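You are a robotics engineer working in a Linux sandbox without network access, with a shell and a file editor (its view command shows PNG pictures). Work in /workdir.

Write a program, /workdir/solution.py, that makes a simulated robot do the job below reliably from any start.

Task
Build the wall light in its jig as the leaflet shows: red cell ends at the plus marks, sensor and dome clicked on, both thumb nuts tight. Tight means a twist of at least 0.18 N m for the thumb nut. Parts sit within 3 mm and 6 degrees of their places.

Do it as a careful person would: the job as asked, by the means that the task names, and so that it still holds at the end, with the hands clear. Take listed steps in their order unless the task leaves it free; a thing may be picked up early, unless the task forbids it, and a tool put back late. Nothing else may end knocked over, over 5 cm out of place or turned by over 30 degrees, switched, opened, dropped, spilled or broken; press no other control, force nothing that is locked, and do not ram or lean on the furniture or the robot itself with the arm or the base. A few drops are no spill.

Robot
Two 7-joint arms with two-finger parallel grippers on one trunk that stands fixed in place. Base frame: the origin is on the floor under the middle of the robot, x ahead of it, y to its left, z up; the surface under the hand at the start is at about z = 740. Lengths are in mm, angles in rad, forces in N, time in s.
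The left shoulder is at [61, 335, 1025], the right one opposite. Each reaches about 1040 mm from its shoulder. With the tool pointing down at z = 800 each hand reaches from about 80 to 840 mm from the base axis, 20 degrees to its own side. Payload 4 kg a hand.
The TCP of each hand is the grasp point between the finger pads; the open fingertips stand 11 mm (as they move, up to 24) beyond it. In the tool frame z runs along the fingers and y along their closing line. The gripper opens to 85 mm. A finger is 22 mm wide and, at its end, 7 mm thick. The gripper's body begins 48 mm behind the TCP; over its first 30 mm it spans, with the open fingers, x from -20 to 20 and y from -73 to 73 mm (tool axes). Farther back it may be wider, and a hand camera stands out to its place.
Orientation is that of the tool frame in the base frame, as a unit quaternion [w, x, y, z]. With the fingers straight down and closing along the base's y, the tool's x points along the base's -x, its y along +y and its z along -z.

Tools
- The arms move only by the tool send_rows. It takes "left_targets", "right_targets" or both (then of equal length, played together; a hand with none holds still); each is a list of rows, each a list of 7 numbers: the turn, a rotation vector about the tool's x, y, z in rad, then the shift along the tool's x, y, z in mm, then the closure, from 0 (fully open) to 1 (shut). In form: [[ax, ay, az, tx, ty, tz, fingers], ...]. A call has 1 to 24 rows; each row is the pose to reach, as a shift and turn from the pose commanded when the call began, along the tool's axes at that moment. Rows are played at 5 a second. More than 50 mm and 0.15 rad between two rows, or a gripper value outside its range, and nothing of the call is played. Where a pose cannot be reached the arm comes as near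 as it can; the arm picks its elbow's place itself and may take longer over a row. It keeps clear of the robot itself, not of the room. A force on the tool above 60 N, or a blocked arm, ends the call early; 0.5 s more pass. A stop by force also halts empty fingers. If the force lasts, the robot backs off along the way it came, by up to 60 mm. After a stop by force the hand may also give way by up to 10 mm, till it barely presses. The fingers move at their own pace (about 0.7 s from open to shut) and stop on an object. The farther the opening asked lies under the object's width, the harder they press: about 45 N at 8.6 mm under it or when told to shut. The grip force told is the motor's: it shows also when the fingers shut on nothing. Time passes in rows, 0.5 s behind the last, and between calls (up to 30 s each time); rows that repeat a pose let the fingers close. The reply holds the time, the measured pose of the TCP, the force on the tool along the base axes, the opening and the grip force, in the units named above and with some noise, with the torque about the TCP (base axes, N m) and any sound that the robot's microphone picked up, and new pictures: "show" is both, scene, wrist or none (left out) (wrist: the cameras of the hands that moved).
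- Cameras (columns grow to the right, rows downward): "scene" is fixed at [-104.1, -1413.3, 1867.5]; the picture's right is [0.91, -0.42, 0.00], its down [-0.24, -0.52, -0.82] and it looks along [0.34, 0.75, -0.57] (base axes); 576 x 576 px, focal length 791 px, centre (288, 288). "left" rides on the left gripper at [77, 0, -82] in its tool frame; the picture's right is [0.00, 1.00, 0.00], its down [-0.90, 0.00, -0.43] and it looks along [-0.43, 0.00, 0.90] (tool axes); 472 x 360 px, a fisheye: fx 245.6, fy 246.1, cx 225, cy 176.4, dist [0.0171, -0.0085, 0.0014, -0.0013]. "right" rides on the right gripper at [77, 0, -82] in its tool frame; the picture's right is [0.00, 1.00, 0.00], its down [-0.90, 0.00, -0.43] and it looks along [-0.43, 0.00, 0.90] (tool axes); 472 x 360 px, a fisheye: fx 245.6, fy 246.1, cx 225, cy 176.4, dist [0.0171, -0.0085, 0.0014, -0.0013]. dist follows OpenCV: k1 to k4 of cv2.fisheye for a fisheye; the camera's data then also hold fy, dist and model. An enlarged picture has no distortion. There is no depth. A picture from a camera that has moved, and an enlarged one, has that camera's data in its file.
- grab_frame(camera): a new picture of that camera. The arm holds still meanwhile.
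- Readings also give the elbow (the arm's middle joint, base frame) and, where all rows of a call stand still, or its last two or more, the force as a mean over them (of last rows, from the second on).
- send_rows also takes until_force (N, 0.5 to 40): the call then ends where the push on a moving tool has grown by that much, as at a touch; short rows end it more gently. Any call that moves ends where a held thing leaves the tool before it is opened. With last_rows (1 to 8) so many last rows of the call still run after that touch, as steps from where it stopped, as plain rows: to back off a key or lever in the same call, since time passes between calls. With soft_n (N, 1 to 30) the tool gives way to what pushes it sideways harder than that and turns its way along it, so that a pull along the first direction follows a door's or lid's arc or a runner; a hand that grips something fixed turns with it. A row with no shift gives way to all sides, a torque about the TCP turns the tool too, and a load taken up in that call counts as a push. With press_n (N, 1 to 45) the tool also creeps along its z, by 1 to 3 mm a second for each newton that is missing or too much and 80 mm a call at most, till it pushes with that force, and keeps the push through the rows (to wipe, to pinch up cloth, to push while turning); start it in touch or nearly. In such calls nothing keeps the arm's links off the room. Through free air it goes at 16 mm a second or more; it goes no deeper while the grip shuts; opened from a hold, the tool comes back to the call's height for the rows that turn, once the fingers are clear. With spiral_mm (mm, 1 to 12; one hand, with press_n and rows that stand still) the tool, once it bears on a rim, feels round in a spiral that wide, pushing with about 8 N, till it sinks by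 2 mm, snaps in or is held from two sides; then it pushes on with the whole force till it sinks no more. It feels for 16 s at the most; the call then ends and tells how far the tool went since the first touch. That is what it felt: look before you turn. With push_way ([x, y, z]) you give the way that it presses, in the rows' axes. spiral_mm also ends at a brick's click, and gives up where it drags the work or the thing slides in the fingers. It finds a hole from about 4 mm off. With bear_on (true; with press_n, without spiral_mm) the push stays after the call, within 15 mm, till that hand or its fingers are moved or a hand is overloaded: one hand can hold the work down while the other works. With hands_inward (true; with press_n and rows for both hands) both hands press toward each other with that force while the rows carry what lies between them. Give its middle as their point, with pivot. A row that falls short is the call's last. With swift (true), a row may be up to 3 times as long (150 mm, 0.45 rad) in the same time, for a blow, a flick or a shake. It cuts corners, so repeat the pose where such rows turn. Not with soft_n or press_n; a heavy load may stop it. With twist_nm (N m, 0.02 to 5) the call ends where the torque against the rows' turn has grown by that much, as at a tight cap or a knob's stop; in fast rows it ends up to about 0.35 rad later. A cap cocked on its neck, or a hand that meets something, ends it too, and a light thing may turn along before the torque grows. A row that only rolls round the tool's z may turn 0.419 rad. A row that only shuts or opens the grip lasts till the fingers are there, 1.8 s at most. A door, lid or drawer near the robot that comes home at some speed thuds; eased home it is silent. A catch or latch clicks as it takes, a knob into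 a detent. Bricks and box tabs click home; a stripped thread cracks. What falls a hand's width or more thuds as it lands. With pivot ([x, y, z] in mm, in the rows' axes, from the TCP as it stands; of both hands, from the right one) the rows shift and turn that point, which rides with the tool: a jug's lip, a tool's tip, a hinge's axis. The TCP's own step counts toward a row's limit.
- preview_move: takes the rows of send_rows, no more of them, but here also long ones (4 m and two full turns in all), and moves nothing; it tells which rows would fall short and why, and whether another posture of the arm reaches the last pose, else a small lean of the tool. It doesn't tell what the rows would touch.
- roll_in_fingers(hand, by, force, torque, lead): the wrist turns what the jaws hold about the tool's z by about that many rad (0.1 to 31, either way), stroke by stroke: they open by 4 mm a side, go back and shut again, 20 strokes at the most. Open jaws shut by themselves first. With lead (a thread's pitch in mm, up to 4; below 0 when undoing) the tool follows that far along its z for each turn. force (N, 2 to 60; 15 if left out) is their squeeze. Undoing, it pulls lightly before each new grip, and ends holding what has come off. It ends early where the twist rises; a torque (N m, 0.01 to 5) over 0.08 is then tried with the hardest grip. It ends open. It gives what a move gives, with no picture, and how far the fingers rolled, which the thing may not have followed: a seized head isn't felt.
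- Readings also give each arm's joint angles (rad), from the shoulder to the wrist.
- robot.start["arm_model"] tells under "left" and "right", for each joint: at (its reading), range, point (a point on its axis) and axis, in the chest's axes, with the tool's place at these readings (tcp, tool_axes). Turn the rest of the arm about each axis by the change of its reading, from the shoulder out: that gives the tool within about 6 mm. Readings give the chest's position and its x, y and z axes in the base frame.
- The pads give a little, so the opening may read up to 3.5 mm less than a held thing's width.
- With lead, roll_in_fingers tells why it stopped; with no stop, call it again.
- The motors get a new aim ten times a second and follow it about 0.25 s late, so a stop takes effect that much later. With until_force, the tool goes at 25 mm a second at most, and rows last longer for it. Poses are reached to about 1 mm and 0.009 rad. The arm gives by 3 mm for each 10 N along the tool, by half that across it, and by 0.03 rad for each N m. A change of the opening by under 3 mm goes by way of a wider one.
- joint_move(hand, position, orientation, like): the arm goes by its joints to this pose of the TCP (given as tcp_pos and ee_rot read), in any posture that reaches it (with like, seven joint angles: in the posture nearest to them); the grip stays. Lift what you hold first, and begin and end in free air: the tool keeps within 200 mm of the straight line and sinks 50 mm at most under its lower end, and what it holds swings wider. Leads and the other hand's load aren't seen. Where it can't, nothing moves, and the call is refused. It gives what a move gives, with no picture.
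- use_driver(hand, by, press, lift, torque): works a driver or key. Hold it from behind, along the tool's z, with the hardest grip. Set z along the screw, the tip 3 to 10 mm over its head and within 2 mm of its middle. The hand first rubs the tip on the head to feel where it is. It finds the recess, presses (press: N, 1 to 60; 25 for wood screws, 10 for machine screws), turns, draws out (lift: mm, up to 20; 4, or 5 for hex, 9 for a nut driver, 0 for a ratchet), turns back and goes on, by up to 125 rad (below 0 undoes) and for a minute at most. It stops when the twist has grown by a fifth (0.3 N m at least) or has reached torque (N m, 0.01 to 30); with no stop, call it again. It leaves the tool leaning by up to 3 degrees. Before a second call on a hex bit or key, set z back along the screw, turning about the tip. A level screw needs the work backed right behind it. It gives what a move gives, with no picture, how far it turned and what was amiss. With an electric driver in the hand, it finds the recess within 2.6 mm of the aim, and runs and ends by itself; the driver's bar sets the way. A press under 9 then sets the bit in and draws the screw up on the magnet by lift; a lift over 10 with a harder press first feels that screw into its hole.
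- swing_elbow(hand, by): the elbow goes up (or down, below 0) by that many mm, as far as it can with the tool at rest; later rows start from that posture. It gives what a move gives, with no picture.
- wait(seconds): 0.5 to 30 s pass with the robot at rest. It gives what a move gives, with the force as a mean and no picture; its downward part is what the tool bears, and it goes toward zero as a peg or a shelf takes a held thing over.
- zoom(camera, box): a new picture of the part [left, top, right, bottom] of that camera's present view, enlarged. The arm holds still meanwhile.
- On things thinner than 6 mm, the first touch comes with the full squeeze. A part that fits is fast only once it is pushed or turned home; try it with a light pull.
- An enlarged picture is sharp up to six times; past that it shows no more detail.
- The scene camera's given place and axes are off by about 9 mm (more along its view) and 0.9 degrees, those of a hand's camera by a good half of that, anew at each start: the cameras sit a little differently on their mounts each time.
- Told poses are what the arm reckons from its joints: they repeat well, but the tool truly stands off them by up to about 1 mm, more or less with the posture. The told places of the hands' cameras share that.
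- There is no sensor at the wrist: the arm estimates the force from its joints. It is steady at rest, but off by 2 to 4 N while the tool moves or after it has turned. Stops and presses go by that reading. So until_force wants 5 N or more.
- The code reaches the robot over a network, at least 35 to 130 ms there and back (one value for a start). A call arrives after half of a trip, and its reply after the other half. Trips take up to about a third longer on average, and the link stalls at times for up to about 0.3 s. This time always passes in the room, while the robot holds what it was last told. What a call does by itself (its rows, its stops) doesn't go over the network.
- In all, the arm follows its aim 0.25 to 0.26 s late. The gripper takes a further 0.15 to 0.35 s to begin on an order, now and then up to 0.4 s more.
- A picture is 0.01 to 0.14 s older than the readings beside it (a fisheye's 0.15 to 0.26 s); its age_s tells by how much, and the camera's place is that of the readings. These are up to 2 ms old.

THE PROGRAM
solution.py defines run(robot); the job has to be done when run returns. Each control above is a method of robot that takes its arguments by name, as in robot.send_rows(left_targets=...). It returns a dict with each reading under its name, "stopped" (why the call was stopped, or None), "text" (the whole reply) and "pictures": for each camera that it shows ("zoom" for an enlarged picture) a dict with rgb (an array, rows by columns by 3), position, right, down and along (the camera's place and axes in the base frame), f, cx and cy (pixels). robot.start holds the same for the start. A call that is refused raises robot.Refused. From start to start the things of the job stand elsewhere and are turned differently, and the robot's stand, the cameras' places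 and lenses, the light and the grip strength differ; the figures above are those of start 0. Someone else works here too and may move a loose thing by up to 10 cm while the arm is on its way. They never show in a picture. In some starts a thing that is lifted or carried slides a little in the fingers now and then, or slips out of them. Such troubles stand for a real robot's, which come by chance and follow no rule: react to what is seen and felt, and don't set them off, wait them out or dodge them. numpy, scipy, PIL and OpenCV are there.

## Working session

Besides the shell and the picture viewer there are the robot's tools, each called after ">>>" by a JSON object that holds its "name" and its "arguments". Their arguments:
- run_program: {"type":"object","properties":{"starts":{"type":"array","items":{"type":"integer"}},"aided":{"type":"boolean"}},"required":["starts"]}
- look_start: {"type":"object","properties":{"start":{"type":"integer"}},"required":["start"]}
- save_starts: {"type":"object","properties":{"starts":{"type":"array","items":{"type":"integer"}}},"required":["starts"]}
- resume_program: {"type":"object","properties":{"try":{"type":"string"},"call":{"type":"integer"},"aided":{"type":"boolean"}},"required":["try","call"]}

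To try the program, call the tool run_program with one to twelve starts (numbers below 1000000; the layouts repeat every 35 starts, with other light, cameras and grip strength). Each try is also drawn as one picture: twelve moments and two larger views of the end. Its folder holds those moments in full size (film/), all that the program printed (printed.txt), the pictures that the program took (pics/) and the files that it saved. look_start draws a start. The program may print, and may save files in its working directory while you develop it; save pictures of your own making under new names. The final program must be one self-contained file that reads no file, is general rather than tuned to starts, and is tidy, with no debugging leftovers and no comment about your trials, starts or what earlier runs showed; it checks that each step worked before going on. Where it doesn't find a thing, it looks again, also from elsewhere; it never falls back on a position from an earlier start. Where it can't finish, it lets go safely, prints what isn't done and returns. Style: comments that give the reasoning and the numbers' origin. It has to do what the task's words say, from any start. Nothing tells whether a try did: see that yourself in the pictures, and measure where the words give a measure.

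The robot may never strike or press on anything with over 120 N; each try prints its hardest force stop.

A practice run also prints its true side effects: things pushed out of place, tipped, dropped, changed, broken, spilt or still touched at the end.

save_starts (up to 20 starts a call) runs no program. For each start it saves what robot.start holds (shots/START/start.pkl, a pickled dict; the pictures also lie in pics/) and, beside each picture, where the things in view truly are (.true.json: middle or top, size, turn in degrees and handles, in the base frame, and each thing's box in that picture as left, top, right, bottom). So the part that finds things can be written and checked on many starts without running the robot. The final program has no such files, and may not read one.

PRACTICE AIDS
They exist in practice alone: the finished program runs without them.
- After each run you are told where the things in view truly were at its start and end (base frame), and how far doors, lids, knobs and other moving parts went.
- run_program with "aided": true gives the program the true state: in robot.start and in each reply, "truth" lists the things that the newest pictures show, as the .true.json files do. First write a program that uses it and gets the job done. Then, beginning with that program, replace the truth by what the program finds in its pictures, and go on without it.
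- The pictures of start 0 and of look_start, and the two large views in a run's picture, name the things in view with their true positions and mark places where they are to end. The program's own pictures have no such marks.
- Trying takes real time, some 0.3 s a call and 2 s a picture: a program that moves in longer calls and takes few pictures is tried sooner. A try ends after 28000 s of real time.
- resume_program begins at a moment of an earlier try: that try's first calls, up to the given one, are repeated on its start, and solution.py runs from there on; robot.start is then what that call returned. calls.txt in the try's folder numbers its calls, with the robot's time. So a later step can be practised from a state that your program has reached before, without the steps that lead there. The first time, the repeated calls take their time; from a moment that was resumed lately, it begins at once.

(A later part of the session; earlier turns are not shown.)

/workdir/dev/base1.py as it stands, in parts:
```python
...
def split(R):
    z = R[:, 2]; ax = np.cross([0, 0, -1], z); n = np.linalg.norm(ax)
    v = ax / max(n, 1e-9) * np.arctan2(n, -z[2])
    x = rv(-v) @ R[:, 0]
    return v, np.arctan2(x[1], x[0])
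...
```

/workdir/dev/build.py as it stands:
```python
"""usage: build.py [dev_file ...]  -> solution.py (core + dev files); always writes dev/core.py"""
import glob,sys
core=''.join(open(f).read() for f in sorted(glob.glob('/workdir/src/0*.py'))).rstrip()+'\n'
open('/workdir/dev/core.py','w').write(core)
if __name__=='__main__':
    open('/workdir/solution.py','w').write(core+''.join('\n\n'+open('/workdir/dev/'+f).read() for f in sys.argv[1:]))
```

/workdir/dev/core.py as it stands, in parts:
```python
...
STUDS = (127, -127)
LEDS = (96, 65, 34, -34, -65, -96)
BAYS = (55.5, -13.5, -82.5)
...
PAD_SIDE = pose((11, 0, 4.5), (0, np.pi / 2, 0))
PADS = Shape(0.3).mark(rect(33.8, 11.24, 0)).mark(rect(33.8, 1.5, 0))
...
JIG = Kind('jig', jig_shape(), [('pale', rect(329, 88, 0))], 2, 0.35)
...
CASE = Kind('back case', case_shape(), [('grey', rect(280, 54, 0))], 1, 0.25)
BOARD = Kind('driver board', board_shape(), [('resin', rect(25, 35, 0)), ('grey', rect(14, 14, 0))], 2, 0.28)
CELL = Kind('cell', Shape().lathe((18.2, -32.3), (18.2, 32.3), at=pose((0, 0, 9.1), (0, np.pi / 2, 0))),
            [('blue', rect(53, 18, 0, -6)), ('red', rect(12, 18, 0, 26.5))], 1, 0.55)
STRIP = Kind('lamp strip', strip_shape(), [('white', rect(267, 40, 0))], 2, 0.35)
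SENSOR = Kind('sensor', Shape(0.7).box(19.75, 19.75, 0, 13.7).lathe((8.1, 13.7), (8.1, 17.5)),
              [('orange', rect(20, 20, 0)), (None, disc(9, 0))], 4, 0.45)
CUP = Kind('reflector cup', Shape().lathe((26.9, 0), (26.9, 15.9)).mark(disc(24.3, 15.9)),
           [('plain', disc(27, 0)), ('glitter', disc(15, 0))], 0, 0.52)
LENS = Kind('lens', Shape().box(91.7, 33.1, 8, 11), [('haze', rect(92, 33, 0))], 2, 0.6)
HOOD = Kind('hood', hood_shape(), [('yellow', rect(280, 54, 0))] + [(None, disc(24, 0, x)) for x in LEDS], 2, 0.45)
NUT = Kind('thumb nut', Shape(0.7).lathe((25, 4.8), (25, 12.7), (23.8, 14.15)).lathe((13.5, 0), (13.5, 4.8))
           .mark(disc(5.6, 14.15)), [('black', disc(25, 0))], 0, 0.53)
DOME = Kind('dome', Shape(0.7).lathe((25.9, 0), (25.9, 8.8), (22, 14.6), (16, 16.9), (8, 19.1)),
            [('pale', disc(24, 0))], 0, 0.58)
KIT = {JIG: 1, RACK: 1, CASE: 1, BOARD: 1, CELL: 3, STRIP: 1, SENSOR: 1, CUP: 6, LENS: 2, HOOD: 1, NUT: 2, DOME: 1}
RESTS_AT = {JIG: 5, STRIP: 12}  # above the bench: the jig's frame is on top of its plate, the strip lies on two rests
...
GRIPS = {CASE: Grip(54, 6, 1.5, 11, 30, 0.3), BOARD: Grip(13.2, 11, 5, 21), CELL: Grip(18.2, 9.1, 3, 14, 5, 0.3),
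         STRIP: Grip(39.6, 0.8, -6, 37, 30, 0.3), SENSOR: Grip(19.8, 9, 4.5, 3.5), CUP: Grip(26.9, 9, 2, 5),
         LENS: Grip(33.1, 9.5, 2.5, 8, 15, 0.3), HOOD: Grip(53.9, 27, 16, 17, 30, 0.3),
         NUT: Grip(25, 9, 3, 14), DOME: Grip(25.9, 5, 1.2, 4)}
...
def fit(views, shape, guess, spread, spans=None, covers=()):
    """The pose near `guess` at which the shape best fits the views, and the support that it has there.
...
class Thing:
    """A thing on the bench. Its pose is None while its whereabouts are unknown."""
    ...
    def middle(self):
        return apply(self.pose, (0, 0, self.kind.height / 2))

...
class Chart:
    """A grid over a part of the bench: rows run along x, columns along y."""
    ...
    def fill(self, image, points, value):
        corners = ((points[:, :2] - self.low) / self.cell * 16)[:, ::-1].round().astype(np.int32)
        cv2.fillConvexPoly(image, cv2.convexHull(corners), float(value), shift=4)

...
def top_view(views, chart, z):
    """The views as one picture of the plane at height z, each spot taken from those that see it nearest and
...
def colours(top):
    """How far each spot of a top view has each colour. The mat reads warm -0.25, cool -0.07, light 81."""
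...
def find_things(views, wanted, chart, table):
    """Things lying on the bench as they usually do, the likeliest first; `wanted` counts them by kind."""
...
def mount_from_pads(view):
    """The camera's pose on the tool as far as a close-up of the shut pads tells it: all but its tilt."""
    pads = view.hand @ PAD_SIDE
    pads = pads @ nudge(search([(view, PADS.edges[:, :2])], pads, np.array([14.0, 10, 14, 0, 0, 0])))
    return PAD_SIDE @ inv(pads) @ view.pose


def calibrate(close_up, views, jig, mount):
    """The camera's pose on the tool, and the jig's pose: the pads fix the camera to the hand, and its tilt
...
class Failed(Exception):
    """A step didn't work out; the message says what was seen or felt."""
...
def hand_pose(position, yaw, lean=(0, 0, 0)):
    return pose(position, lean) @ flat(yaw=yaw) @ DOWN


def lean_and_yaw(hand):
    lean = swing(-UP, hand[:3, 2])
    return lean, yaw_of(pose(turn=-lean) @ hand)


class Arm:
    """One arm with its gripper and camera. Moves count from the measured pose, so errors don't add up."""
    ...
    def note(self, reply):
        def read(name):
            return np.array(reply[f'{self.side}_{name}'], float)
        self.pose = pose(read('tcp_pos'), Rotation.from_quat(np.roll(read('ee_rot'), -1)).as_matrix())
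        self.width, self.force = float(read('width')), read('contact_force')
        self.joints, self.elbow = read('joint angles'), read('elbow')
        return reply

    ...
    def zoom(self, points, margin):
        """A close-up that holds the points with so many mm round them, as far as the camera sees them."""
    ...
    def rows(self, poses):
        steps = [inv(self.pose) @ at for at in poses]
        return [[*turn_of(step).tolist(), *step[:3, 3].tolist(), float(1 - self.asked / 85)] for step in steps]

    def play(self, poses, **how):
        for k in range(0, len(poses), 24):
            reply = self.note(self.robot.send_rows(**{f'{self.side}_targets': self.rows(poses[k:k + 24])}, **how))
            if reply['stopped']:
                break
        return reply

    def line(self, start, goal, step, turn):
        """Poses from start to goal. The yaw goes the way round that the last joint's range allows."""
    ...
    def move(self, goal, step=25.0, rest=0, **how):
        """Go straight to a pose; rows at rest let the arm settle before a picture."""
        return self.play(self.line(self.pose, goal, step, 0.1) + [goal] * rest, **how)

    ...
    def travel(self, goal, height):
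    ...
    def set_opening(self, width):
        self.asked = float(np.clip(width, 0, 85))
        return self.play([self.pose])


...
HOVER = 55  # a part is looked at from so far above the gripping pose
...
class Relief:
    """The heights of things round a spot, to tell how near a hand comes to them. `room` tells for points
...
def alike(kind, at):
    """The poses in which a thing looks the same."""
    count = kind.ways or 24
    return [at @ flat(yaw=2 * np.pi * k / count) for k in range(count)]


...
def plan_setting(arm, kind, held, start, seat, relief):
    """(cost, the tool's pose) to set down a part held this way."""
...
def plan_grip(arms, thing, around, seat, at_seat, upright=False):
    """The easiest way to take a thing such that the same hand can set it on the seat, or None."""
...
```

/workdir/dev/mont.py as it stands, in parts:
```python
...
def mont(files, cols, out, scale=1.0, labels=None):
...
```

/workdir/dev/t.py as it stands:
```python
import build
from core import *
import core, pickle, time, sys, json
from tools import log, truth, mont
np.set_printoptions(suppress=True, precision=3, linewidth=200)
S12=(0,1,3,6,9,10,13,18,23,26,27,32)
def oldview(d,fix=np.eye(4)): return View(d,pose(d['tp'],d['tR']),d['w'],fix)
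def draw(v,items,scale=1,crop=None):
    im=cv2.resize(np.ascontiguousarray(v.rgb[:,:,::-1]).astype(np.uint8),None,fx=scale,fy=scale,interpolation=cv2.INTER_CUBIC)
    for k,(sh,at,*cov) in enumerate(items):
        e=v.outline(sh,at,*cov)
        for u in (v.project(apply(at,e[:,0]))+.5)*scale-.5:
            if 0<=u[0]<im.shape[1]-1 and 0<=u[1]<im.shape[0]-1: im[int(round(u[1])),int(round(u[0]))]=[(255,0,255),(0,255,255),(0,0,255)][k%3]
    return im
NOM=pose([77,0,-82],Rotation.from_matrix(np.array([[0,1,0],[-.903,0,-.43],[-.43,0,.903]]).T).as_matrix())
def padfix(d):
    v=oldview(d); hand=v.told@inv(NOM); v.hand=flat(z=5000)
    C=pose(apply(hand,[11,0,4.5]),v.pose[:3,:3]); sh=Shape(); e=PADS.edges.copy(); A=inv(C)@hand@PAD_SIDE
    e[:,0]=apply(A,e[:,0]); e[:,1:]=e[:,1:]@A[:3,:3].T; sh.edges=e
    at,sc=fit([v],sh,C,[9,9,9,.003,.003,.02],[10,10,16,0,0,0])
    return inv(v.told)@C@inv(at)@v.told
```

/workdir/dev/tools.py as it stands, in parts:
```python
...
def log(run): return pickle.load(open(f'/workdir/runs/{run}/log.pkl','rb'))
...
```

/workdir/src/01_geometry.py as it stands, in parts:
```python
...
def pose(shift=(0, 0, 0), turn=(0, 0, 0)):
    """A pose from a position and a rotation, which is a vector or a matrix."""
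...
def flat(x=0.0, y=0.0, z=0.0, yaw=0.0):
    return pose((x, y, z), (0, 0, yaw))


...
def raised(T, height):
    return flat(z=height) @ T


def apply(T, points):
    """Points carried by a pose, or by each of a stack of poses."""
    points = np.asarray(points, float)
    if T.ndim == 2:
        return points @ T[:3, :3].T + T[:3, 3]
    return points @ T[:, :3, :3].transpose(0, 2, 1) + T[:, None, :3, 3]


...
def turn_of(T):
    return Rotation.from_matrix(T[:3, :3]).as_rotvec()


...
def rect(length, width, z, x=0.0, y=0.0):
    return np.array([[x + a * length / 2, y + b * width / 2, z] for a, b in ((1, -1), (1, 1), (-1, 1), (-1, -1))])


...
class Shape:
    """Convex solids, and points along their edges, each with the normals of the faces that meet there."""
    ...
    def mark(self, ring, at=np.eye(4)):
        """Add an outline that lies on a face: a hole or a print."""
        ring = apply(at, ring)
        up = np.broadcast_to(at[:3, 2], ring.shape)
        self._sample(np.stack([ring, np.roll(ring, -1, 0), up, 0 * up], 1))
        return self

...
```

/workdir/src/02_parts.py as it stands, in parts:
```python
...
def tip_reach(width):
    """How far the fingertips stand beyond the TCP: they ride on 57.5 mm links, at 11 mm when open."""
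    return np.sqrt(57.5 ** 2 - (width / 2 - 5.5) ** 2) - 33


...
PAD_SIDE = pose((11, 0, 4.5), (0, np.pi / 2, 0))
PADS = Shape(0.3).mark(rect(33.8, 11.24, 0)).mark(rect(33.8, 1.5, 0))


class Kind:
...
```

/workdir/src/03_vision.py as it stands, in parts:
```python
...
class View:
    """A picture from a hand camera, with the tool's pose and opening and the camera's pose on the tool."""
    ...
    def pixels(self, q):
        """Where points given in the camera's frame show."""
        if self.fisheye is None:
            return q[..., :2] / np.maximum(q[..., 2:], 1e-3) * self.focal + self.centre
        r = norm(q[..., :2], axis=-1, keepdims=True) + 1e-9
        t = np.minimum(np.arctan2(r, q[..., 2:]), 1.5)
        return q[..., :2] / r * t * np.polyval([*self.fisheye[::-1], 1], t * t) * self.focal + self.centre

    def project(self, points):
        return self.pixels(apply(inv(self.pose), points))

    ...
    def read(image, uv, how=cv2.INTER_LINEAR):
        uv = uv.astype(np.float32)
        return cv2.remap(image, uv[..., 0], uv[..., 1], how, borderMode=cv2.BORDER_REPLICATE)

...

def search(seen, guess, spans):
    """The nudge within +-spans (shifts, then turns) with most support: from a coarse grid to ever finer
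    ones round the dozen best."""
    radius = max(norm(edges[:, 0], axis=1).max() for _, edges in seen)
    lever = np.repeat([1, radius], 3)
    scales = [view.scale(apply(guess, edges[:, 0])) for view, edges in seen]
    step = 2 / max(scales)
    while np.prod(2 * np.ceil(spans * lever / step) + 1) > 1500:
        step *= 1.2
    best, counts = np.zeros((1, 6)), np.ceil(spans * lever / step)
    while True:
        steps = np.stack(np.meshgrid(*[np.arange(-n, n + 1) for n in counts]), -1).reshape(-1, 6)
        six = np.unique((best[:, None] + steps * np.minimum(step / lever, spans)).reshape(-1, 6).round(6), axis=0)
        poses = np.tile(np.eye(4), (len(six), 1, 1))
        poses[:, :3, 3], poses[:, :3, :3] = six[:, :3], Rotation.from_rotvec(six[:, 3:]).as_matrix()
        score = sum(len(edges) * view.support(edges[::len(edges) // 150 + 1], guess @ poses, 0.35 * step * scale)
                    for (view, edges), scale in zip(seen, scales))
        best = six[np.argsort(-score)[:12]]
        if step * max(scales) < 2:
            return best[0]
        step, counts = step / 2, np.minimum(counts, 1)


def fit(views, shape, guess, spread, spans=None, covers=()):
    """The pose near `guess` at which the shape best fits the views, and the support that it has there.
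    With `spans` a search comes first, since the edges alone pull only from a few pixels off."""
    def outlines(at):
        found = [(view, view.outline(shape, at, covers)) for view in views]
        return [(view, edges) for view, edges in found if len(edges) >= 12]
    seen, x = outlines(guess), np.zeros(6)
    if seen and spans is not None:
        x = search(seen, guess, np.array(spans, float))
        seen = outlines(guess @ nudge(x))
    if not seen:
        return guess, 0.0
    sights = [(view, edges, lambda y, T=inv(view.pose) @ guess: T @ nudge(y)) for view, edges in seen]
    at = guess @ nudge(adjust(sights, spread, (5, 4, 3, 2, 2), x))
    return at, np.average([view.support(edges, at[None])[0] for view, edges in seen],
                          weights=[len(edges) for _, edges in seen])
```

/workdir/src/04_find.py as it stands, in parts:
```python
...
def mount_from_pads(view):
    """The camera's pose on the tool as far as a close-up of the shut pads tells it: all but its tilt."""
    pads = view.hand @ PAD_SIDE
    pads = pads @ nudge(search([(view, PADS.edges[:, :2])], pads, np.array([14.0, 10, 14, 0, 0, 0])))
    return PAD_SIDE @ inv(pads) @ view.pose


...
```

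```bash
cd /workdir/src; cat > 07_job.py <<'E'
# ----------------------------------------------------------------------------------------- the job

class Step(typing.NamedTuple):
    kind: Kind
    carrier: Kind
    seat: np.ndarray  # in the carrier's frame


STEPS = [Step(CASE, JIG, flat()),
         Step(BOARD, CASE, flat(104.75, 0, 2.9)), *[Step(CELL, CASE, flat(x, 0, 2.9)) for x in BAYS],
         Step(STRIP, CASE, flat(z=24)),
         Step(SENSOR, STRIP, flat(z=1.5)),
         *[Step(CUP, STRIP, flat(x, 0, 1.5)) for x in sorted(LEDS)],
         *[Step(LENS, STRIP, flat(x, 0, 9.5)) for x in (-65, 65)],
         Step(HOOD, CASE, flat(z=10)),
         Step(DOME, HOOD, flat(z=36.85)), *[Step(NUT, HOOD, flat(x, 0, 36.85)) for x in STUDS]]


class Job:
    def __init__(self, robot):
        self.robot = robot
        self.arms = [Arm(robot, 'left'), Arm(robot, 'right')]
        self.table = 740.0
        self.bench = Chart((180, -660), (1060, 720), 2)  # all that the hands can reach
        self.fixed, self.loose = [], []

    # ---- looking round

    def look_with_both(self, x, y, z, yaw, opening):
        routes = {}
        for arm in self.arms:
            arm.asked = opening
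            routes[arm] = arm.line(arm.pose, hand_pose((x, arm.sign * y, z), -arm.sign * yaw), 60, 0.3)
        count = max(map(len, routes.values())) + 2
        reply = self.robot.send_rows(swift=True, show='wrist', **{
            f'{arm.side}_targets': arm.rows(poses + poses[-1:] * (count - len(poses))) for arm, poses in routes.items()})
        for arm in self.arms:
            arm.note(reply)
        return [arm.view(reply['pictures'][arm.side]) for arm in self.arms]

    def survey(self):
        rounds = [[arm.first_view for arm in self.arms], self.look_with_both(400, 300, 990, 2.9, 0)]
        pads = [arm.zoom(apply(arm.pose @ PAD_SIDE, PADS.edges[:, 0]), 14) for arm in self.arms]
        rounds += [self.look_with_both(670, 410, 960, 1.7, 85), self.look_with_both(670, 170, 960, 1.9, 85)]
        views = dict(zip(self.arms, zip(*rounds)))

        def remount(arm, mount):
            arm.mount = mount
            for view in views[arm]:
                view.pose = view.hand @ mount
        for arm, close_up in zip(self.arms, pads):
            remount(arm, mount_from_pads(close_up))
        jig = find_things(sum(rounds, []), {JIG: 1}, self.bench, self.table)[0]
        jigs = []
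        for arm, close_up in zip(self.arms, pads):
            mount, at = calibrate(close_up, views[arm], jig.pose, arm.mount)
            remount(arm, mount)
            arm.table = at[2, 3] - RESTS_AT[JIG]
        self.table = np.mean([arm.table for arm in self.arms])
        found = find_things(sum(rounds, []), KIT, self.bench, self.table)
        for kind, count in KIT.items():
            (self.loose if kind in GRIPS else self.fixed).extend([thing for thing in found if thing.kind is kind][:count])
        jig = self.carrier(JIG)
        jig.pose = min(alike(JIG, jig.pose), key=lambda at: at[1, 0])  # the leaflet has the board's bay on the right
        self.map_room(sum(rounds, []))

    def map_room(self, views):
        """What is neither mat nor a known thing, and runs off the chart, is the leaflet's stand or a wall."""
        other = (colours(top_view(views, self.bench, self.table))['mat'] < 0.5).astype(np.uint8)
        for thing in self.fixed + self.loose:
            self.bench.fill(other, apply(thing.pose, thing.kind.corners + 8 * np.sign(thing.kind.corners)), 0)
        _, patches = cv2.connectedComponents(cv2.morphologyEx(other, cv2.MORPH_OPEN, np.ones((25, 25))))
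        tall = np.isin(patches, patches[-1]) & (patches > 0) & (self.bench.points(0)[..., 0] > 350)
        self.room_map = cv2.distanceTransform((~tall).astype(np.uint8), cv2.DIST_L2, 3) * 2
        self.room_map -= cv2.distanceTransform(tall.astype(np.uint8), cv2.DIST_L2, 3) * 2

    def relief(self, spot, but=None):
        things = [thing for thing in self.fixed + self.loose if thing is not but]
        return Relief(things, spot, self.table, functools.partial(self.bench.read, self.room_map))

    def carrier(self, kind):
        return next(thing for thing in self.fixed if thing.kind is kind)

    def covers(self, thing):
        """What may hide a thing from a camera."""
        return [(other.kind.shape, other.pose) for other in self.fixed + self.loose if other is not thing
                and other.pose[2, 3] + other.kind.height > thing.pose[2, 3] + 2
                and norm(other.middle - thing.middle) < other.kind.radius + thing.kind.radius + 30]

    def measure(self, view, thing, spread, spans):
        at, support = fit([view], thing.kind.shape, thing.pose, spread, spans, self.covers(thing))
        return at, support / thing.kind.crisp

    # ---- moving about

    def clear_of(self, arm):
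        """Take the other arm out of this one's way."""
        other = self.arms[arm is self.arms[0]]
        rest = hand_pose((330, 400 * other.sign, 950), -1.5 * other.sign)
        if norm(other.pose[:3, 3] - rest[:3, 3]) > 30:
            other.travel(rest, self.table + 120)

    def carry(self, arm, thing, held, goal):
        """Carry a part no higher than it takes to clear what lies on the way."""
        start, end = (apply(hand @ held, (0, 0, 0)) for hand in (arm.pose, goal))
        way = np.linspace(start, end, 40)[:, :2]
        top = self.table + 15
        for other in self.fixed + self.loose:
            if other is not thing:
                points = apply(other.pose, other.kind.shape.edges[::3, 0])
                near = norm(points[:, None, :2] - way, axis=2).min(1) < thing.kind.radius + 30
                top = points[near, 2].max(initial=top)
        hang = max(hand[2, 3] - apply(hand @ held, thing.kind.corners)[:, 2].min() for hand in (arm.pose, goal))
        arm.travel(goal, top + 12 + max(hang, tip_reach(arm.width) + 3))

    # ---- one part

    def pick(self, thing, plan):
        arm, kind, grip = plan.arm, thing.kind, GRIPS[thing.kind]
        self.clear_of(arm)
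        arm.asked = plan.opening
        arm.travel(raised(plan.hand, HOVER), self.table + 115)
        thing.pose = plan.hand @ plan.held
        turn = 6 / kind.radius * bool(kind.ways)
        view = arm.zoom(apply(thing.pose, kind.corners), 14)
        at, match = self.measure(view, thing, (9, 9, 1, 0.003, 0.003, turn), (10, 10, 0, 0, 0, turn))
        if match < 0.6:
            raise Failed(f'the {kind.name} is not where it was')
        thing.pose = at
        hand = at @ inv(plan.held)
        arm.play([raised(hand, height) for height in np.linspace(HOVER - 3, 0, 11)], until_force=9)
        if arm.pose[2, 3] > hand[2, 3] + 3:
            raise Failed(f'the fingers met something above the {kind.name}')
        held = inv(arm.pose) @ at
        arm.set_opening(grip.width - 9)
        if abs(arm.width - grip.width) > 4.5:
            raise Failed(f'the fingers closed to {arm.width:.0f} mm on the {kind.name}')
        return flat(y=-apply(held, (0, 0, grip.middle))[1]) @ held

    def aim(self, arm, thing, held, step):
        """Bring the part near its seat and measure both from one spot: the hand's pose that seats it, and
        the part's pose in the hand."""
        kind, grip, carrier = thing.kind, GRIPS[thing.kind], self.carrier(step.carrier)
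        seat = carrier.pose @ step.seat
        _, hand = plan_setting(arm, kind, held, arm.pose, seat, self.relief(seat[:3, 3], thing))
        aside = 85 if kind.radius > 40 else 0  # a long part would hide its seat
        self.carry(arm, thing, held, flat(-aside, 0, grip.entry + 18) @ hand)
        thing.pose = arm.pose @ held
        spot = apply(seat, rect(2 * kind.radius, 50, 0))
        view = arm.zoom(apply(thing.pose, kind.corners) if aside else np.r_[apply(thing.pose, kind.corners), spot], 8)
        turn = 0.03 * bool(kind.ways)
        thing.pose, match = self.measure(view, thing, (3, 0.5, 1.5, 0.02 * (kind is not CELL), 0.05, turn),
                                         (6, 1, 3, 0, 3 / kind.radius, 0))
        if match < 0.5:
            raise Failed(f'the {kind.name} does not show in the hand as it should')
        if aside:
            view = arm.zoom(spot, 8)
        carrier.pose, match = self.measure(view, carrier, (2, 2, 1.5, 0.003, 0.003, 0.01), (3, 3, 1, 0, 0, 0))
        seat = min(alike(kind, carrier.pose @ step.seat), key=lambda at: norm(turn_of(inv(thing.pose) @ at)))
        held = inv(arm.pose) @ thing.pose
        return seat @ inv(held), held

    def settle(self, arm, goal):
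        """The joints stick a little: repeat the move till the readings agree with the goal."""
        for _ in range(4):
            arm.move(goal)
            if norm(arm.pose[:2, 3] - goal[:2, 3]) < 0.3 and norm(turn_of(inv(goal) @ arm.pose)) < 0.004:
                break

    def insert(self, arm, kind, hand):
        entry = GRIPS[kind].entry
        self.settle(arm, raised(hand, entry + 5))
        heights = np.r_[np.arange(entry + 3, 6, -4), np.arange(6, -3, -2)]
        arm.play([raised(arm.pose, hand[2, 3] + height - arm.pose[2, 3]) for height in heights], until_force=8)
        if kind in (SENSOR, DOME):
            arm.play([arm.pose] * 6, press_n=25, push_way=(-arm.pose[2, :3]).tolist())
        if kind is NUT:
            for _ in range(6):
                reply = arm.note(self.robot.roll_in_fingers(hand=arm.side, by=31, torque=0.27, lead=1.0))
                if 'twist' in reply['text']:
                    break
        return arm.pose[2, 3] - hand[2, 3]

    def let_go(self, arm, kind):
        arm.set_opening(GRIPS[kind].width + 5)
        arm.move(raised(arm.pose, 45), step=15, rest=1)

    def fit_part(self, step):
        kind = step.kind
        seat = self.carrier(step.carrier).pose @ step.seat
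        plans = {thing: plan_grip(self.arms, thing, self.relief(thing.middle, thing), seat, self.relief(seat[:3, 3], thing), kind is NUT)
                 for thing in self.loose if thing.kind is kind}
        thing = min((thing for thing in plans if plans[thing]), key=lambda thing: plans[thing].cost)
        arm = plans[thing].arm
        held = self.pick(thing, plans[thing])
        hand, held = self.aim(arm, thing, held, step)
        self.insert(arm, kind, hand)
        self.let_go(arm, kind)
        thing.pose = hand @ held
        view = arm.zoom(apply(thing.pose, kind.corners), 14)
        thing.pose, match = self.measure(view, thing, (2, 2, 2, 0.02 * (kind is not CELL), 0.02, 0.05 * bool(kind.ways)), (2, 2, 0, 0, 0, 0))
        self.loose.remove(thing)
        self.fixed.append(thing)


def run(robot):
    job = Job(robot)
    job.survey()
    for step in STEPS:
        job.fit_part(step)
E
cat > ../dev/hook.py <<'E'
# ======== development logging (not part of the final program)
import pickle as _pk, time as _time, traceback as _tb, builtins as _bi, os as _os
np.set_printoptions(suppress=True, precision=2, linewidth=220)
_out = open('out.txt', 'w'); _V = []; _F = []; _N = [0, 0.0]; _JOB = []
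def _say(*a): _bi.print(f'[{_N[0]} {_N[1]:.0f}]', *a, file=_out, flush=True)
def print(*a): _say('PRINT', *a); _bi.print(*a)
def _six(T): return f'{T[:3,3].round(2)} {(turn_of(T)*1000).round().astype(int)}'
class _Robot:
    def __init__(s, r): s._r = r; s.start = r.start; s.Refused = r.Refused
    def __getattr__(s, n):
        f = getattr(s._r, n)
        def g(**k):
            _N[0] += 1; r = f(**k); _N[1] = r.get('time', _N[1]) or _N[1]
            ex = [l for l in r['text'].split('\n') if l and not l.startswith(('time', 'left_', 'right_', 'chest', 'left joints allow', 'right joints allow'))]
            if ex and n not in ('zoom', 'grab_frame') and not k.get('show'): _say('   >', n, {a: b for a, b in k.items() if 'targets' not in a and a != 'push_way'}, ' / '.join(ex)[:400])
            return r
        return g
def _wrap(obj, name, after=None, before=None):
    f = obj[name] if isinstance(obj, dict) else getattr(obj, name, None)
    if f is None: return
    def g(*a, **k):
        b = before(*a, **k) if before else None
        r = f(*a, **k)
        if after: after(r, b, *a, **k)
        return r
    obj.__setitem__(name, g) if isinstance(obj, dict) else setattr(obj, name, g)
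def _view(v, b, arm, pic): v.id = len(_V); _V.append(dict(pic=pic, hand=v.hand, width=v.width, mount=arm.mount, side=arm.side, call=_N[0]))
_wrap(Arm, 'view', _view)
def _state(job): return [(t.kind.name, t.pose, t in job.fixed) for t in job.fixed + job.loose]
def _meas(r, g, job, view, thing, spread, spans=None):
    _F.append(dict(view=view.id, kind=thing.kind.name, guess=g, at=r[0], match=r[1], spread=spread, spans=spans, others=[(t.kind.name, t.pose) for t in job.fixed + job.loose if t is not thing]))
    _say(f'  fit#{len(_F)-1} v{view.id} {thing.kind.name} m={r[1]:.2f} d={_six(inv(g) @ r[0])} z={r[0][2,3]:.1f}')
_wrap(Job, 'measure', _meas, lambda job, view, thing, *a, **k: thing.pose)
_wrap(Job, 'pick', lambda r, b, job, t, p: _say(f'  gripped w={p.arm.width} dheld={_six(inv(p.held) @ r)} F={p.arm.force}'),
      lambda job, t, p: _say(f'PICK {t.kind.name} {t.middle.round()} {p.arm.side} cost={p.cost:.1f} open={p.opening:.0f} lean={np.degrees(lean_and_yaw(inv(p.held))[0]).round()} yaw={np.degrees(lean_and_yaw(p.hand)[1]):.0f}'))
_wrap(Job, 'settle', lambda r, b, job, arm, goal, *a: _say(f'  settled in {_N[0]-b} err={(arm.pose[:3,3]-goal[:3,3]).round(2)} {(turn_of(arm.pose @ inv(goal))*1000).round()} q={arm.joints}'), lambda *a: _N[0])
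_wrap(Job, 'insert', lambda r, b, job, arm, kind, hand, *a: _say(f'  inserted err={(arm.pose[:3,3]-hand[:3,3]).round(2)} F={arm.force} w={arm.width}'))
_wrap(Job, 'survey', lambda r, b, job: (_say('SURVEY', [round(a.table, 1) for a in job.arms], ' '.join(f'{t.kind.name.split()[-1]}({t.middle[0]:.0f},{t.middle[1]:.0f}){t.score:.1f}' for t in job.fixed + job.loose))))
_S = {}
def _snap(job, step, *a):
    k = [i for i, s in enumerate(STEPS) if s is step][0]
    if k not in _S: _say(f'STEP {k} {step.kind.name}'); _S[k] = dict(call=_N[0], things=_state(job), arms=[(a.mount, a.table, a.asked) for a in job.arms], table=job.table, room=job.room_map.astype(np.float16))
_wrap(Job, 'fit_part', None, _snap)
_wrap(Arm, 'lift_elbow', lambda r, b, arm: _N[0] > b[0] and _say('  elbow', b[1], '->', arm.elbow), lambda arm: (_N[0], arm.elbow))
RESUME = None
_run = run
def run(robot):
    global STEPS
    t0 = _time.time()
    try:
        if RESUME:
            snap = _pk.load(open(f'/workdir/runs/{RESUME[0]}/log.pkl', 'rb'))['snaps'][RESUME[1]]; kinds = {k.name: k for k in KIT}
            def survey(job):
                job.table, job.room_map = snap['table'], snap['room'].astype(np.float32)
                for a, s in zip(job.arms, snap['arms']): a.mount, a.table, a.asked = s
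                for n, p, fx in snap['things']: (job.fixed if fx else job.loose).append(Thing(kinds[n], p, 2))
            Job.survey = survey; STEPS = STEPS[RESUME[1]:RESUME[2]]
        _run(_Robot(robot))
    except Exception:
        _say(_tb.format_exc()); _bi.print(_tb.format_exc()[-300:])
    finally:
        _say('END real', round(_time.time() - t0)); _pk.dump(dict(views=_V, fits=_F, snaps=_S), open('log.pkl', 'wb'))
E
cd ../dev; cat >> t.py <<'E'
KINDS={k.name:k for k in KIT}
def vw(L,i,mount=None):
    d=L['views'][i]; return View(d['pic'],d['hand'],d['width'],d['mount'] if mount is None else mount)
def covers_of(f):
    j=Job.__new__(Job); j.fixed=[Thing(KINDS[n],p) for n,p in f['others']]; j.loose=[]; return j.covers(Thing(KINDS[f['kind']],f['guess']))
def showviews(run,ids,cols=4,scale=1,out='/workdir/tmp/m.png',marks=True):
    L=log(run); ims=[]
    for i in ids: ims.append(draw(vw(L,i),[(KINDS[f['kind']].shape,f['at'],covers_of(f)) for f in L['fits'] if f['view']==i and marks],scale))
    mont(ims,cols,out,1,[str(i) for i in ids])
E
cat > sv.py <<'E'
from t import *
a=sys.argv; ids=[]
for x in a[4:]:
    ids+=list(range(int(x.split('-')[0]),int(x.split('-')[-1])+1))
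showviews(a[1],ids,int(a[2]),abs(float(a[3])),marks=float(a[3])>0)
E
python build.py hook.py
```

```text
(no output)
```

>>> {"name": "run_program", "arguments": {"starts": [6,11]}}

```text
start 6: the program ran to its end; ended at 44 s after 23 calls; force stops 0; side effects: none; picture: runs/009_start6/film.png
truly, at the start (base frame, mm): back case middle [632.0, 238.0, 771.0], turned -90.0 degrees; light hood middle [609.0, -127.0, 761.0], turned 88.0 degrees; lamp strip middle [715.0, 140.0, 755.0], turned -90.0 degrees; lithium cell middle [386.0, 278.0, 749.0], turned 106.0 degrees; lithium cell middle [508.0, 314.0, 753.0], turned 0.0 degrees; lithium cell middle [510.0, 214.0, 749.0], turned 0.0 degrees; driver board middle [449.0, 451.0, 749.0], turned 110.0 degrees; reflector cup middle [587.0, -374.0, 748.0], turned -5.0 degrees; reflector cup middle [687.0, -48.0, 748.0], turned 142.0 degrees; reflector cup middle [692.0, -238.0, 748.0], turned -169.0 degrees; reflector cup middle [412.0, -57.0, 748.0], turned 66.0 degrees; reflector cup middle [541.0, -318.0, 748.0], turned -131.0 degrees; reflector cup middle [817.0, -311.0, 748.0], turned 43.0 degrees; triple lens middle [424.0, 79.0, 745.0], turned 83.0 degrees; triple lens middle [689.0, -151.0, 745.0], turned 99.0 degrees; sensor block middle [447.0, 181.0, 749.0], turned 100.0 degrees
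truly, at the end (base frame, mm): back case middle [549.0, 17.0, 788.0], turned -90.0 degrees; light hood middle [609.0, -127.0, 761.0], turned 88.0 degrees; lamp strip middle [715.0, 140.0, 755.0], turned -90.0 degrees; lithium cell middle [386.0, 278.0, 749.0], turned 106.0 degrees; lithium cell middle [508.0, 314.0, 753.0], turned 0.0 degrees; lithium cell middle [510.0, 214.0, 749.0], turned 0.0 degrees; driver board middle [449.0, 451.0, 749.0], turned 110.0 degrees; reflector cup middle [587.0, -374.0, 748.0], turned -5.0 degrees; reflector cup middle [687.0, -48.0, 748.0], turned 142.0 degrees; reflector cup middle [692.0, -238.0, 748.0], turned -169.0 degrees; reflector cup middle [412.0, -57.0, 748.0], turned 66.0 degrees; reflector cup middle [541.0, -318.0, 748.0], turned -131.0 degrees; reflector cup middle [817.0, -311.0, 748.0], turned 43.0 degrees; triple lens middle [424.0, 79.0, 745.0], turned 83.0 degrees; triple lens middle [689.0, -151.0, 745.0], turned 99.0 degrees; sensor block middle [447.0, 181.0, 749.0], turned 100.0 degrees
k)
  File "solution.py", line 1058, in fit_part
    held = self.pick(thing, plans[thing])
  File "solution.py", line 1098, in g
    r = f(*a, **k)
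  File "solution.py", line 991, in pick
    raise Failed(f'the {kind.name} is not where it was')
<run_path>.Failed: the driver board is not where it was

start 11: the program ran to its end; ended at 29 s after 12 calls; force stops 0; side effects: wl case is still touched; picture: runs/009_start11/film.png
truly, at the start (base frame, mm): back case middle [634.0, 151.0, 771.0], turned -84.0 degrees; light hood middle [629.0, -203.0, 761.0], turned -95.0 degrees; lamp strip middle [715.0, 90.0, 755.0], turned -90.0 degrees; lithium cell middle [508.0, 312.0, 753.0], turned 0.0 degrees; lithium cell middle [311.0, 213.0, 749.0], turned 154.0 degrees; lithium cell middle [388.0, 90.0, 749.0], turned 175.0 degrees; driver board middle [455.0, 422.0, 749.0], turned 152.0 degrees; reflector cup middle [357.0, -108.0, 748.0], turned -60.0 degrees; reflector cup middle [495.0, -343.0, 748.0], turned -16.0 degrees; reflector cup middle [416.0, -51.0, 748.0], turned 91.0 degrees; reflector cup middle [556.0, -485.0, 748.0], turned 69.0 degrees; reflector cup middle [604.0, -410.0, 748.0], turned 16.0 degrees; reflector cup middle [453.0, -223.0, 748.0], turned -68.0 degrees; triple lens middle [721.0, -156.0, 745.0], turned -103.0 degrees; triple lens middle [758.0, -351.0, 745.0], turned 4.0 degrees; sensor block middle [322.0, 332.0, 749.0], turned -171.0 degrees
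truly, at the end (base frame, mm): back case middle [446.0, -22.0, 804.0], turned -90.0 degrees; light hood middle [629.0, -203.0, 761.0], turned -95.0 degrees; lamp strip middle [715.0, 90.0, 755.0], turned -90.0 degrees; lithium cell middle [508.0, 312.0, 753.0], turned 0.0 degrees; lithium cell middle [311.0, 213.0, 749.0], turned 154.0 degrees; lithium cell middle [388.0, 90.0, 749.0], turned 175.0 degrees; driver board middle [455.0, 422.0, 749.0], turned 152.0 degrees; reflector cup middle [357.0, -108.0, 748.0], turned -60.0 degrees; reflector cup middle [495.0, -343.0, 748.0], turned -16.0 degrees; reflector cup middle [416.0, -51.0, 748.0], turned 91.0 degrees; reflector cup middle [556.0, -485.0, 748.0], turned 69.0 degrees; reflector cup middle [604.0, -410.0, 748.0], turned 16.0 degrees; reflector cup middle [453.0, -223.0, 748.0], turned -68.0 degrees; triple lens middle [721.0, -156.0, 745.0], turned -103.0 degrees; triple lens middle [758.0, -351.0, 745.0], turned 4.0 degrees; sensor block middle [322.0, 332.0, 749.0], turned -171.0 degrees
in fit_part
    hand, held = self.aim(arm, thing, held, step)
                 ~~~~~~~~^^^^^^^^^^^^^^^^^^^^^^^^
  File "solution.py", line 1018, in aim
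    raise Failed(f'the {kind.name} does not show in the hand as it should')
<run_path>.Failed: the back case does not show in the hand as it should
```

```bash
cd /workdir/dev; wc -l ../solution.py; for s in 6 11; do grep -v '^  File\|^    ' ../runs/009_start$s/out.txt; done; python sv.py 009_start6 3 1 10-14
```

```text
1137 ../solution.py
[5 7] SURVEY [np.float64(737.7), np.float64(739.5)] jig(549,40)1.6 rack(522,313)1.4 case(638,252)1.4 board(460,451)1.4 cell(401,282)1.9 cell(514,328)1.5 cell(525,213)1.4 strip(720,154)1.6 sensor(463,181)1.5 cup(691,-238)1.8 cup(541,-317)1.8 cup(817,-310)1.7 cup(587,-374)1.7 cup(686,-47)1.7 cup(592,-573)1.3 lens(688,-150)2.2 lens(440,79)1.9 hood(609,-127)1.5 nut(621,-430)2.0 nut(723,395)1.5 dome(680,-357)2.1
[5 7] STEP 0 back case
[5 7] PICK back case [638. 252. 769.] left cost=0.5 open=72 lean=[-0. -0.  0.] yaw=-89
[8 23]   fit#0 v10 back case m=1.46 d=[-5.81 -6.95 -1.09] [ 0 -2 -2] z=737.2
[10 27]   gripped w=54.1 dheld=[0.13 0.01 0.5 ] [ 1 -3  1] F=[2.2 0.7 3. ]
[12 30]   fit#1 v11 back case m=0.84 d=[-1.49  0.06 -2.43] [  2 -32   0] z=767.3
[13 30]   fit#2 v12 jig m=0.17 d=[0.61 0.19 0.44] [0 0 2] z=743.5
[17 35]   settled in 4 err=[ 0.27 -0.16 -0.43] [-5.  1. -0.] q=[ 0.5   0.9  -0.1   1.33  0.13  0.93  0.93]
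[18 36]    > send_rows {'until_force': 8} stopped in row 4 (left hand): the force on the tool changed by as much as was asked; the commanded pose now lies on the row's line, as far along as the tool got
[18 36]   inserted err=[ 0.67 -0.46 10.57] F=[-0.9 -0.3  1.9] w=54.1
[21 39]   fit#3 v13 back case m=0.75 d=[-1.2  -2.82  2.23] [-2 25 -1] z=745.8
[21 39] STEP 1 driver board
[21 39] PICK driver board [460. 451. 747.] left cost=34.7 open=31 lean=[-0. -0.  0.] yaw=-68
[23 44]   fit#4 v14 driver board m=0.41 d=[ -8.65 -11.92   0.15] [ 0  0 38] z=738.4
[23 44] Traceback (most recent call last):
<run_path>.Failed: the driver board is not where it was

[23 44] END real 97
[5 6] SURVEY [np.float64(746.2), np.float64(741.8)] jig(531,-12)1.6 rack(511,274)1.3 case(634,150)1.2 board(461,428)1.2 cell(375,95)1.5 cell(297,226)1.5 cell(503,322)1.4 strip(717,92)1.4 sensor(171,-439)1.7 cup(604,-409)1.9 cup(556,-483)1.7 cup(412,-54)1.7 cup(455,-221)1.7 cup(594,-619)1.6 cup(495,-343)1.6 lens(718,-155)2.1 lens(757,-350)2.1 hood(629,-202)2.1 nut(702,411)2.0 nut(660,-383)1.9 dome(787,-298)2.1
[5 6] STEP 0 back case
[5 6] PICK back case [634. 150. 776.] left cost=0.6 open=72 lean=[-0. -0.  0.] yaw=-86
[8 21]   fit#0 v10 back case m=0.62 d=[-11.22   0.06  -0.33] [ 0  0 31] z=745.5
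[10 26]   gripped w=54.0 dheld=[ 0.63 -0.    0.41] [ 0 -2  0] F=[-0.6  1.1  0.9]
[12 29]   fit#1 v11 back case m=0.49 d=[-5.02 -0.26  0.44] [  6 -21 -14] z=779.2
[12 29] Traceback (most recent call last):
<run_path>.Failed: the back case does not show in the hand as it should

[12 29] END real 71
```

View /workdir/tmp/m.png

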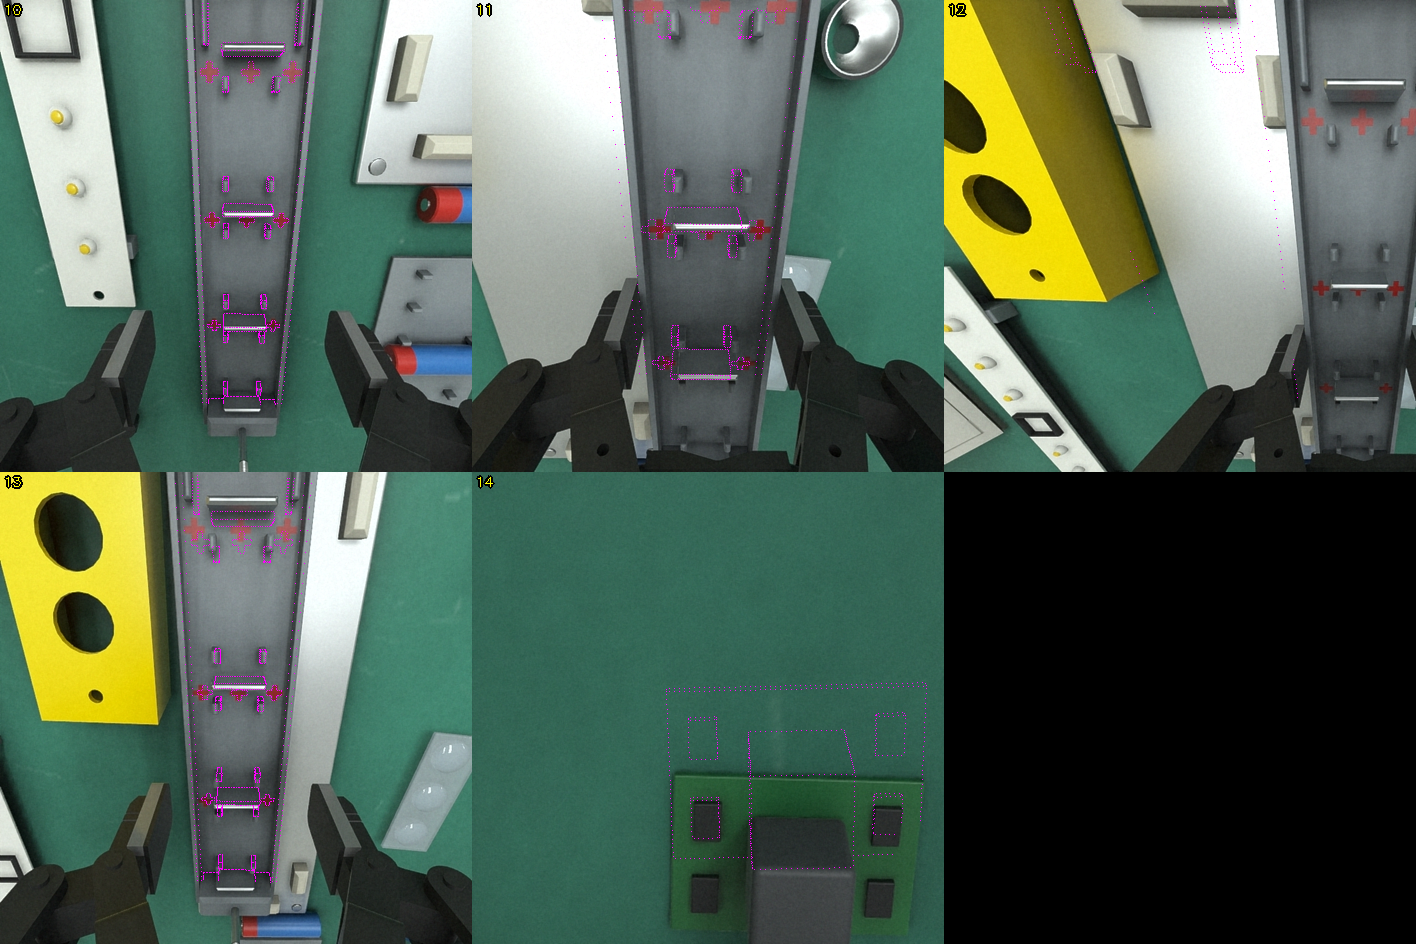

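```bash
cd /workdir/dev; wc -l ../src/*; python - <<'E'
from t import *
ims=[]
for s in (6,11):
    L=log(f'009_start{s}')
    for i in (4,5):
        v=vw(L,i); m=mount_from_pads(v); v=vw(L,i,m); h=v.hand; v.hand=flat(z=5000); print(m[:3,3]); ims.append(draw(v,[(PADS,h@PAD_SIDE)],.7))
mont(ims,4,'/workdir/tmp/m.png',1,None)
E
```

```text
  155 ../src/01_geometry.py
  147 ../src/02_parts.py
  151 ../src/03_vision.py
  155 ../src/04_find.py
  138 ../src/05_arm.py
  117 ../src/06_plan.py
  210 ../src/07_job.py
 1073 total
[ 63.265  -1.503 -86.648]
[ 72.879   1.617 -80.721]
[ 71.276   2.045 -99.695]
[ 75.196   1.197 -79.598]
```

View /workdir/tmp/m.png

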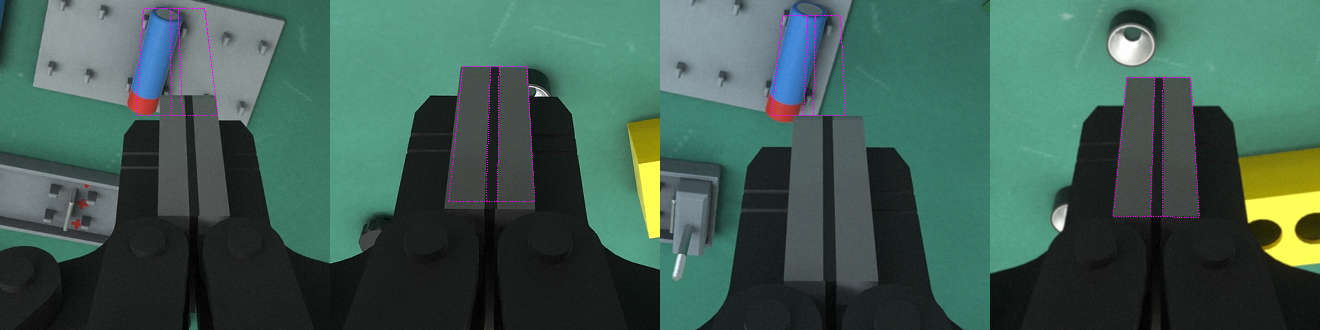

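```bash
cd /workdir/src; python - <<'E'
s=open('03_vision.py').read()
a=s.index('def search('); b=s.index('def fit(')
s=s[:a]+'''def nudges(six):
    poses = np.tile(np.eye(4), (len(six), 1, 1))
    poses[:, :3, 3], poses[:, :3, :3] = six[:, :3], Rotation.from_rotvec(six[:, 3:]).as_matrix()
    return poses


def search(seen, guess, spans):
    """The nudge within +-spans (shifts, then turns) with most support, from a coarse grid to ever finer ones.
    The grid lies along the principal directions of motion in the picture, so its steps are alike in pixels."""
    seen = [(view, edges[::len(edges) // 150 + 1], len(edges)) for view, edges in seen]
    probes = guess @ nudges(np.r_[np.zeros((1, 6)), 0.01 * np.diag(spans)])
    uv = np.concatenate([view.project(apply(probes, edges[:, 0])) for view, edges, _ in seen], 1)
    axes, extents, _ = np.linalg.svd((uv[1:] - uv[0]).reshape(6, -1) / 0.01 / np.sqrt(uv.shape[1]), full_matrices=False)
    limits = abs(axes).sum(0) * extents
    step = 1.5
    while np.prod(2 * np.round(limits / step) + 1) > 3000:
        step *= 1.15
    best, counts = np.zeros((1, 6)), np.round(limits / step)
    while step > 0.9:
        moves = np.stack(np.meshgrid(*[np.arange(-n, n + 1) for n in counts]), -1).reshape(-1, 6)
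        shares = np.unique((best[:, None] + moves * step / (extents + 1e-9) @ axes.T).reshape(-1, 6).round(6), axis=0)
        shares = shares[abs(shares).max(1) < 1.25]
        poses = guess @ nudges(shares * spans)
        score = sum(weight * view.support(edges, poses, 0.35 * step) for view, edges, weight in seen)
        best = shares[np.argsort(-score)[:30]]
        step /= 2
        counts = np.minimum(np.round(limits / step), 1)
    return best[0] * spans


'''+s[b:]
open('03_vision.py','w').write(s)
s=open('02_parts.py').read()
s=s.replace("""mark(rect(33.8, 1.5, 0))
""","""mark(rect(33.8, 1.5, 0))
FINGERS = Shape(0.3).mark(np.array([(16.9, 11.8, 0), (-4, 12, 0), (-8.3, 9.8, 0), (-8.3, -9.8, 0), (-4, -12, 0), (16.9, -11.8, 0)]))
""")
open('02_parts.py','w').write(s)
s=open('04_find.py').read()
s=s.replace("search([(view, PADS.edges[:, :2])], pads, np.array([14.0, 10, 14, 0, 0, 0]))","search([(view, np.r_[PADS.edges, FINGERS.edges][:, :2])], pads, np.array([14, 9, 12, 0, 0, 0]))")
open('04_find.py','w').write(s)
E
cd ../dev; python - <<'E'
s=open('t.py').read()
s=s.replace("def oldview(d,fix=np.eye(4)): return View(d,pose(d['tp'],d['tR']),d['w'],fix)","def oldview(d,m=None): return View(d,pose(d['tp'],d['tR']),d['w'],NOM if m is None else m)")
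a=s.index('def padfix'); b=s.index('KINDS=')
s=s[:a]+"def padfix(d): return mount_from_pads(oldview(d))\n"+s[b:]
open('t.py','w').write(s)
E
cat > t9.py <<'E'
from t import *
ims=[]; V=[vw(log(f'009_start{s}'),i) for s in (6,11) for i in (4,5)]+[oldview(log(f'008_start{s}')[i]) for s in S12 for i in (8,12,9,13)]
out=[]
for v in V:
    t0=time.time(); m=mount_from_pads(v); v.pose=v.hand@m; h=v.hand; v.hand=flat(z=5000); out.append(f"{m[:3,3].round(1)} {v.support(PADS.edges,(h@PAD_SIDE)[None])[0]:.2f}")
    if len(ims)<4: ims.append(draw(v,[(PADS,h@PAD_SIDE),(FINGERS,h@PAD_SIDE)],1)[70:420,110:370])
for k in range(0,len(out),4): print(*out[k:k+4])
print(time.time()-t0)
mont(ims,4,'/workdir/tmp/m.png',1,None)
E
python t9.py
```

```text
[ 83.4  -4.3 -88.6] 0.56 [ 70.9   1.7 -77.1] 0.51 [ 76.4  -1.  -73.3] 0.57 [ 75.1   1.1 -79.5] 0.71
[ 70.2   1.5 -74.8] 0.46 [ 70.2   1.5 -74.8] 0.47 [ 78.2  -2.7 -82.8] 0.60 [ 79.2  -2.5 -83.8] 0.65
[ 80.2   5.1 -78.5] 0.58 [ 80.2   5.1 -78.5] 0.61 [ 78.4   4.2 -78.3] 0.68 [ 78.4   4.2 -78.3] 0.69
[ 72.3  -5.1 -74.6] 0.45 [ 72.4  -5.  -74.5] 0.44 [ 77.9   5.  -85.3] 0.51 [ 77.9   4.8 -85.3] 0.64
[ 84.1  -4.5 -89.6] 0.70 [ 84.1  -4.5 -89.6] 0.65 [ 70.4   1.8 -76.5] 0.59 [ 71.3   1.7 -77.6] 0.56
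[ 73.7   1.  -77.3] 0.53 [ 74.6   1.  -78.4] 0.47 [ 76.7  -4.  -80.1] 0.57 [ 76.7  -4.  -80.1] 0.60
[ 77.9  -2.9 -81. ] 0.46 [ 77.9  -2.9 -81. ] 0.43 [ 74.6  -4.7 -86.9] 0.64 [ 75.5  -4.4 -88. ] 0.46
[ 81.5  -5.7 -83.3] 0.59 [ 83.2  -5.8 -85.6] 0.65 [ 79.7  -3.7 -81.2] 0.58 [ 79.7  -3.6 -81.2] 0.61
[ 74.3  -0.7 -74.5] 0.48 [ 74.3  -0.7 -74.5] 0.54 [ 75.2   0.6 -77.4] 0.57 [ 75.4   0.6 -77.2] 0.57
[ 77.7   1.9 -70.6] 0.53 [ 77.7   1.9 -70.6] 0.56 [ 69.3   2.  -75.6] 0.47 [ 69.3   2.  -75.6] 0.44
[ 78.5  -2.4 -80.4] 0.58 [ 80.1  -2.2 -82.8] 0.60 [ 67.9  -3.4 -72.8] 0.58 [ 65.5  -3.5 -69. ] 0.52
[ 77.1   1.1 -84. ] 0.67 [ 77.1   1.1 -84. ] 0.70 [ 73.9   3.7 -79. ] 0.57 [ 73.9   3.8 -79. ] 0.57
[ 74.9   0.  -69.8] 0.59 [ 74.9   0.  -69.8] 0.58 [ 78.3  -1.6 -80.5] 0.63 [ 78.3  -1.6 -80.5] 0.62
0.0703897476196289
```

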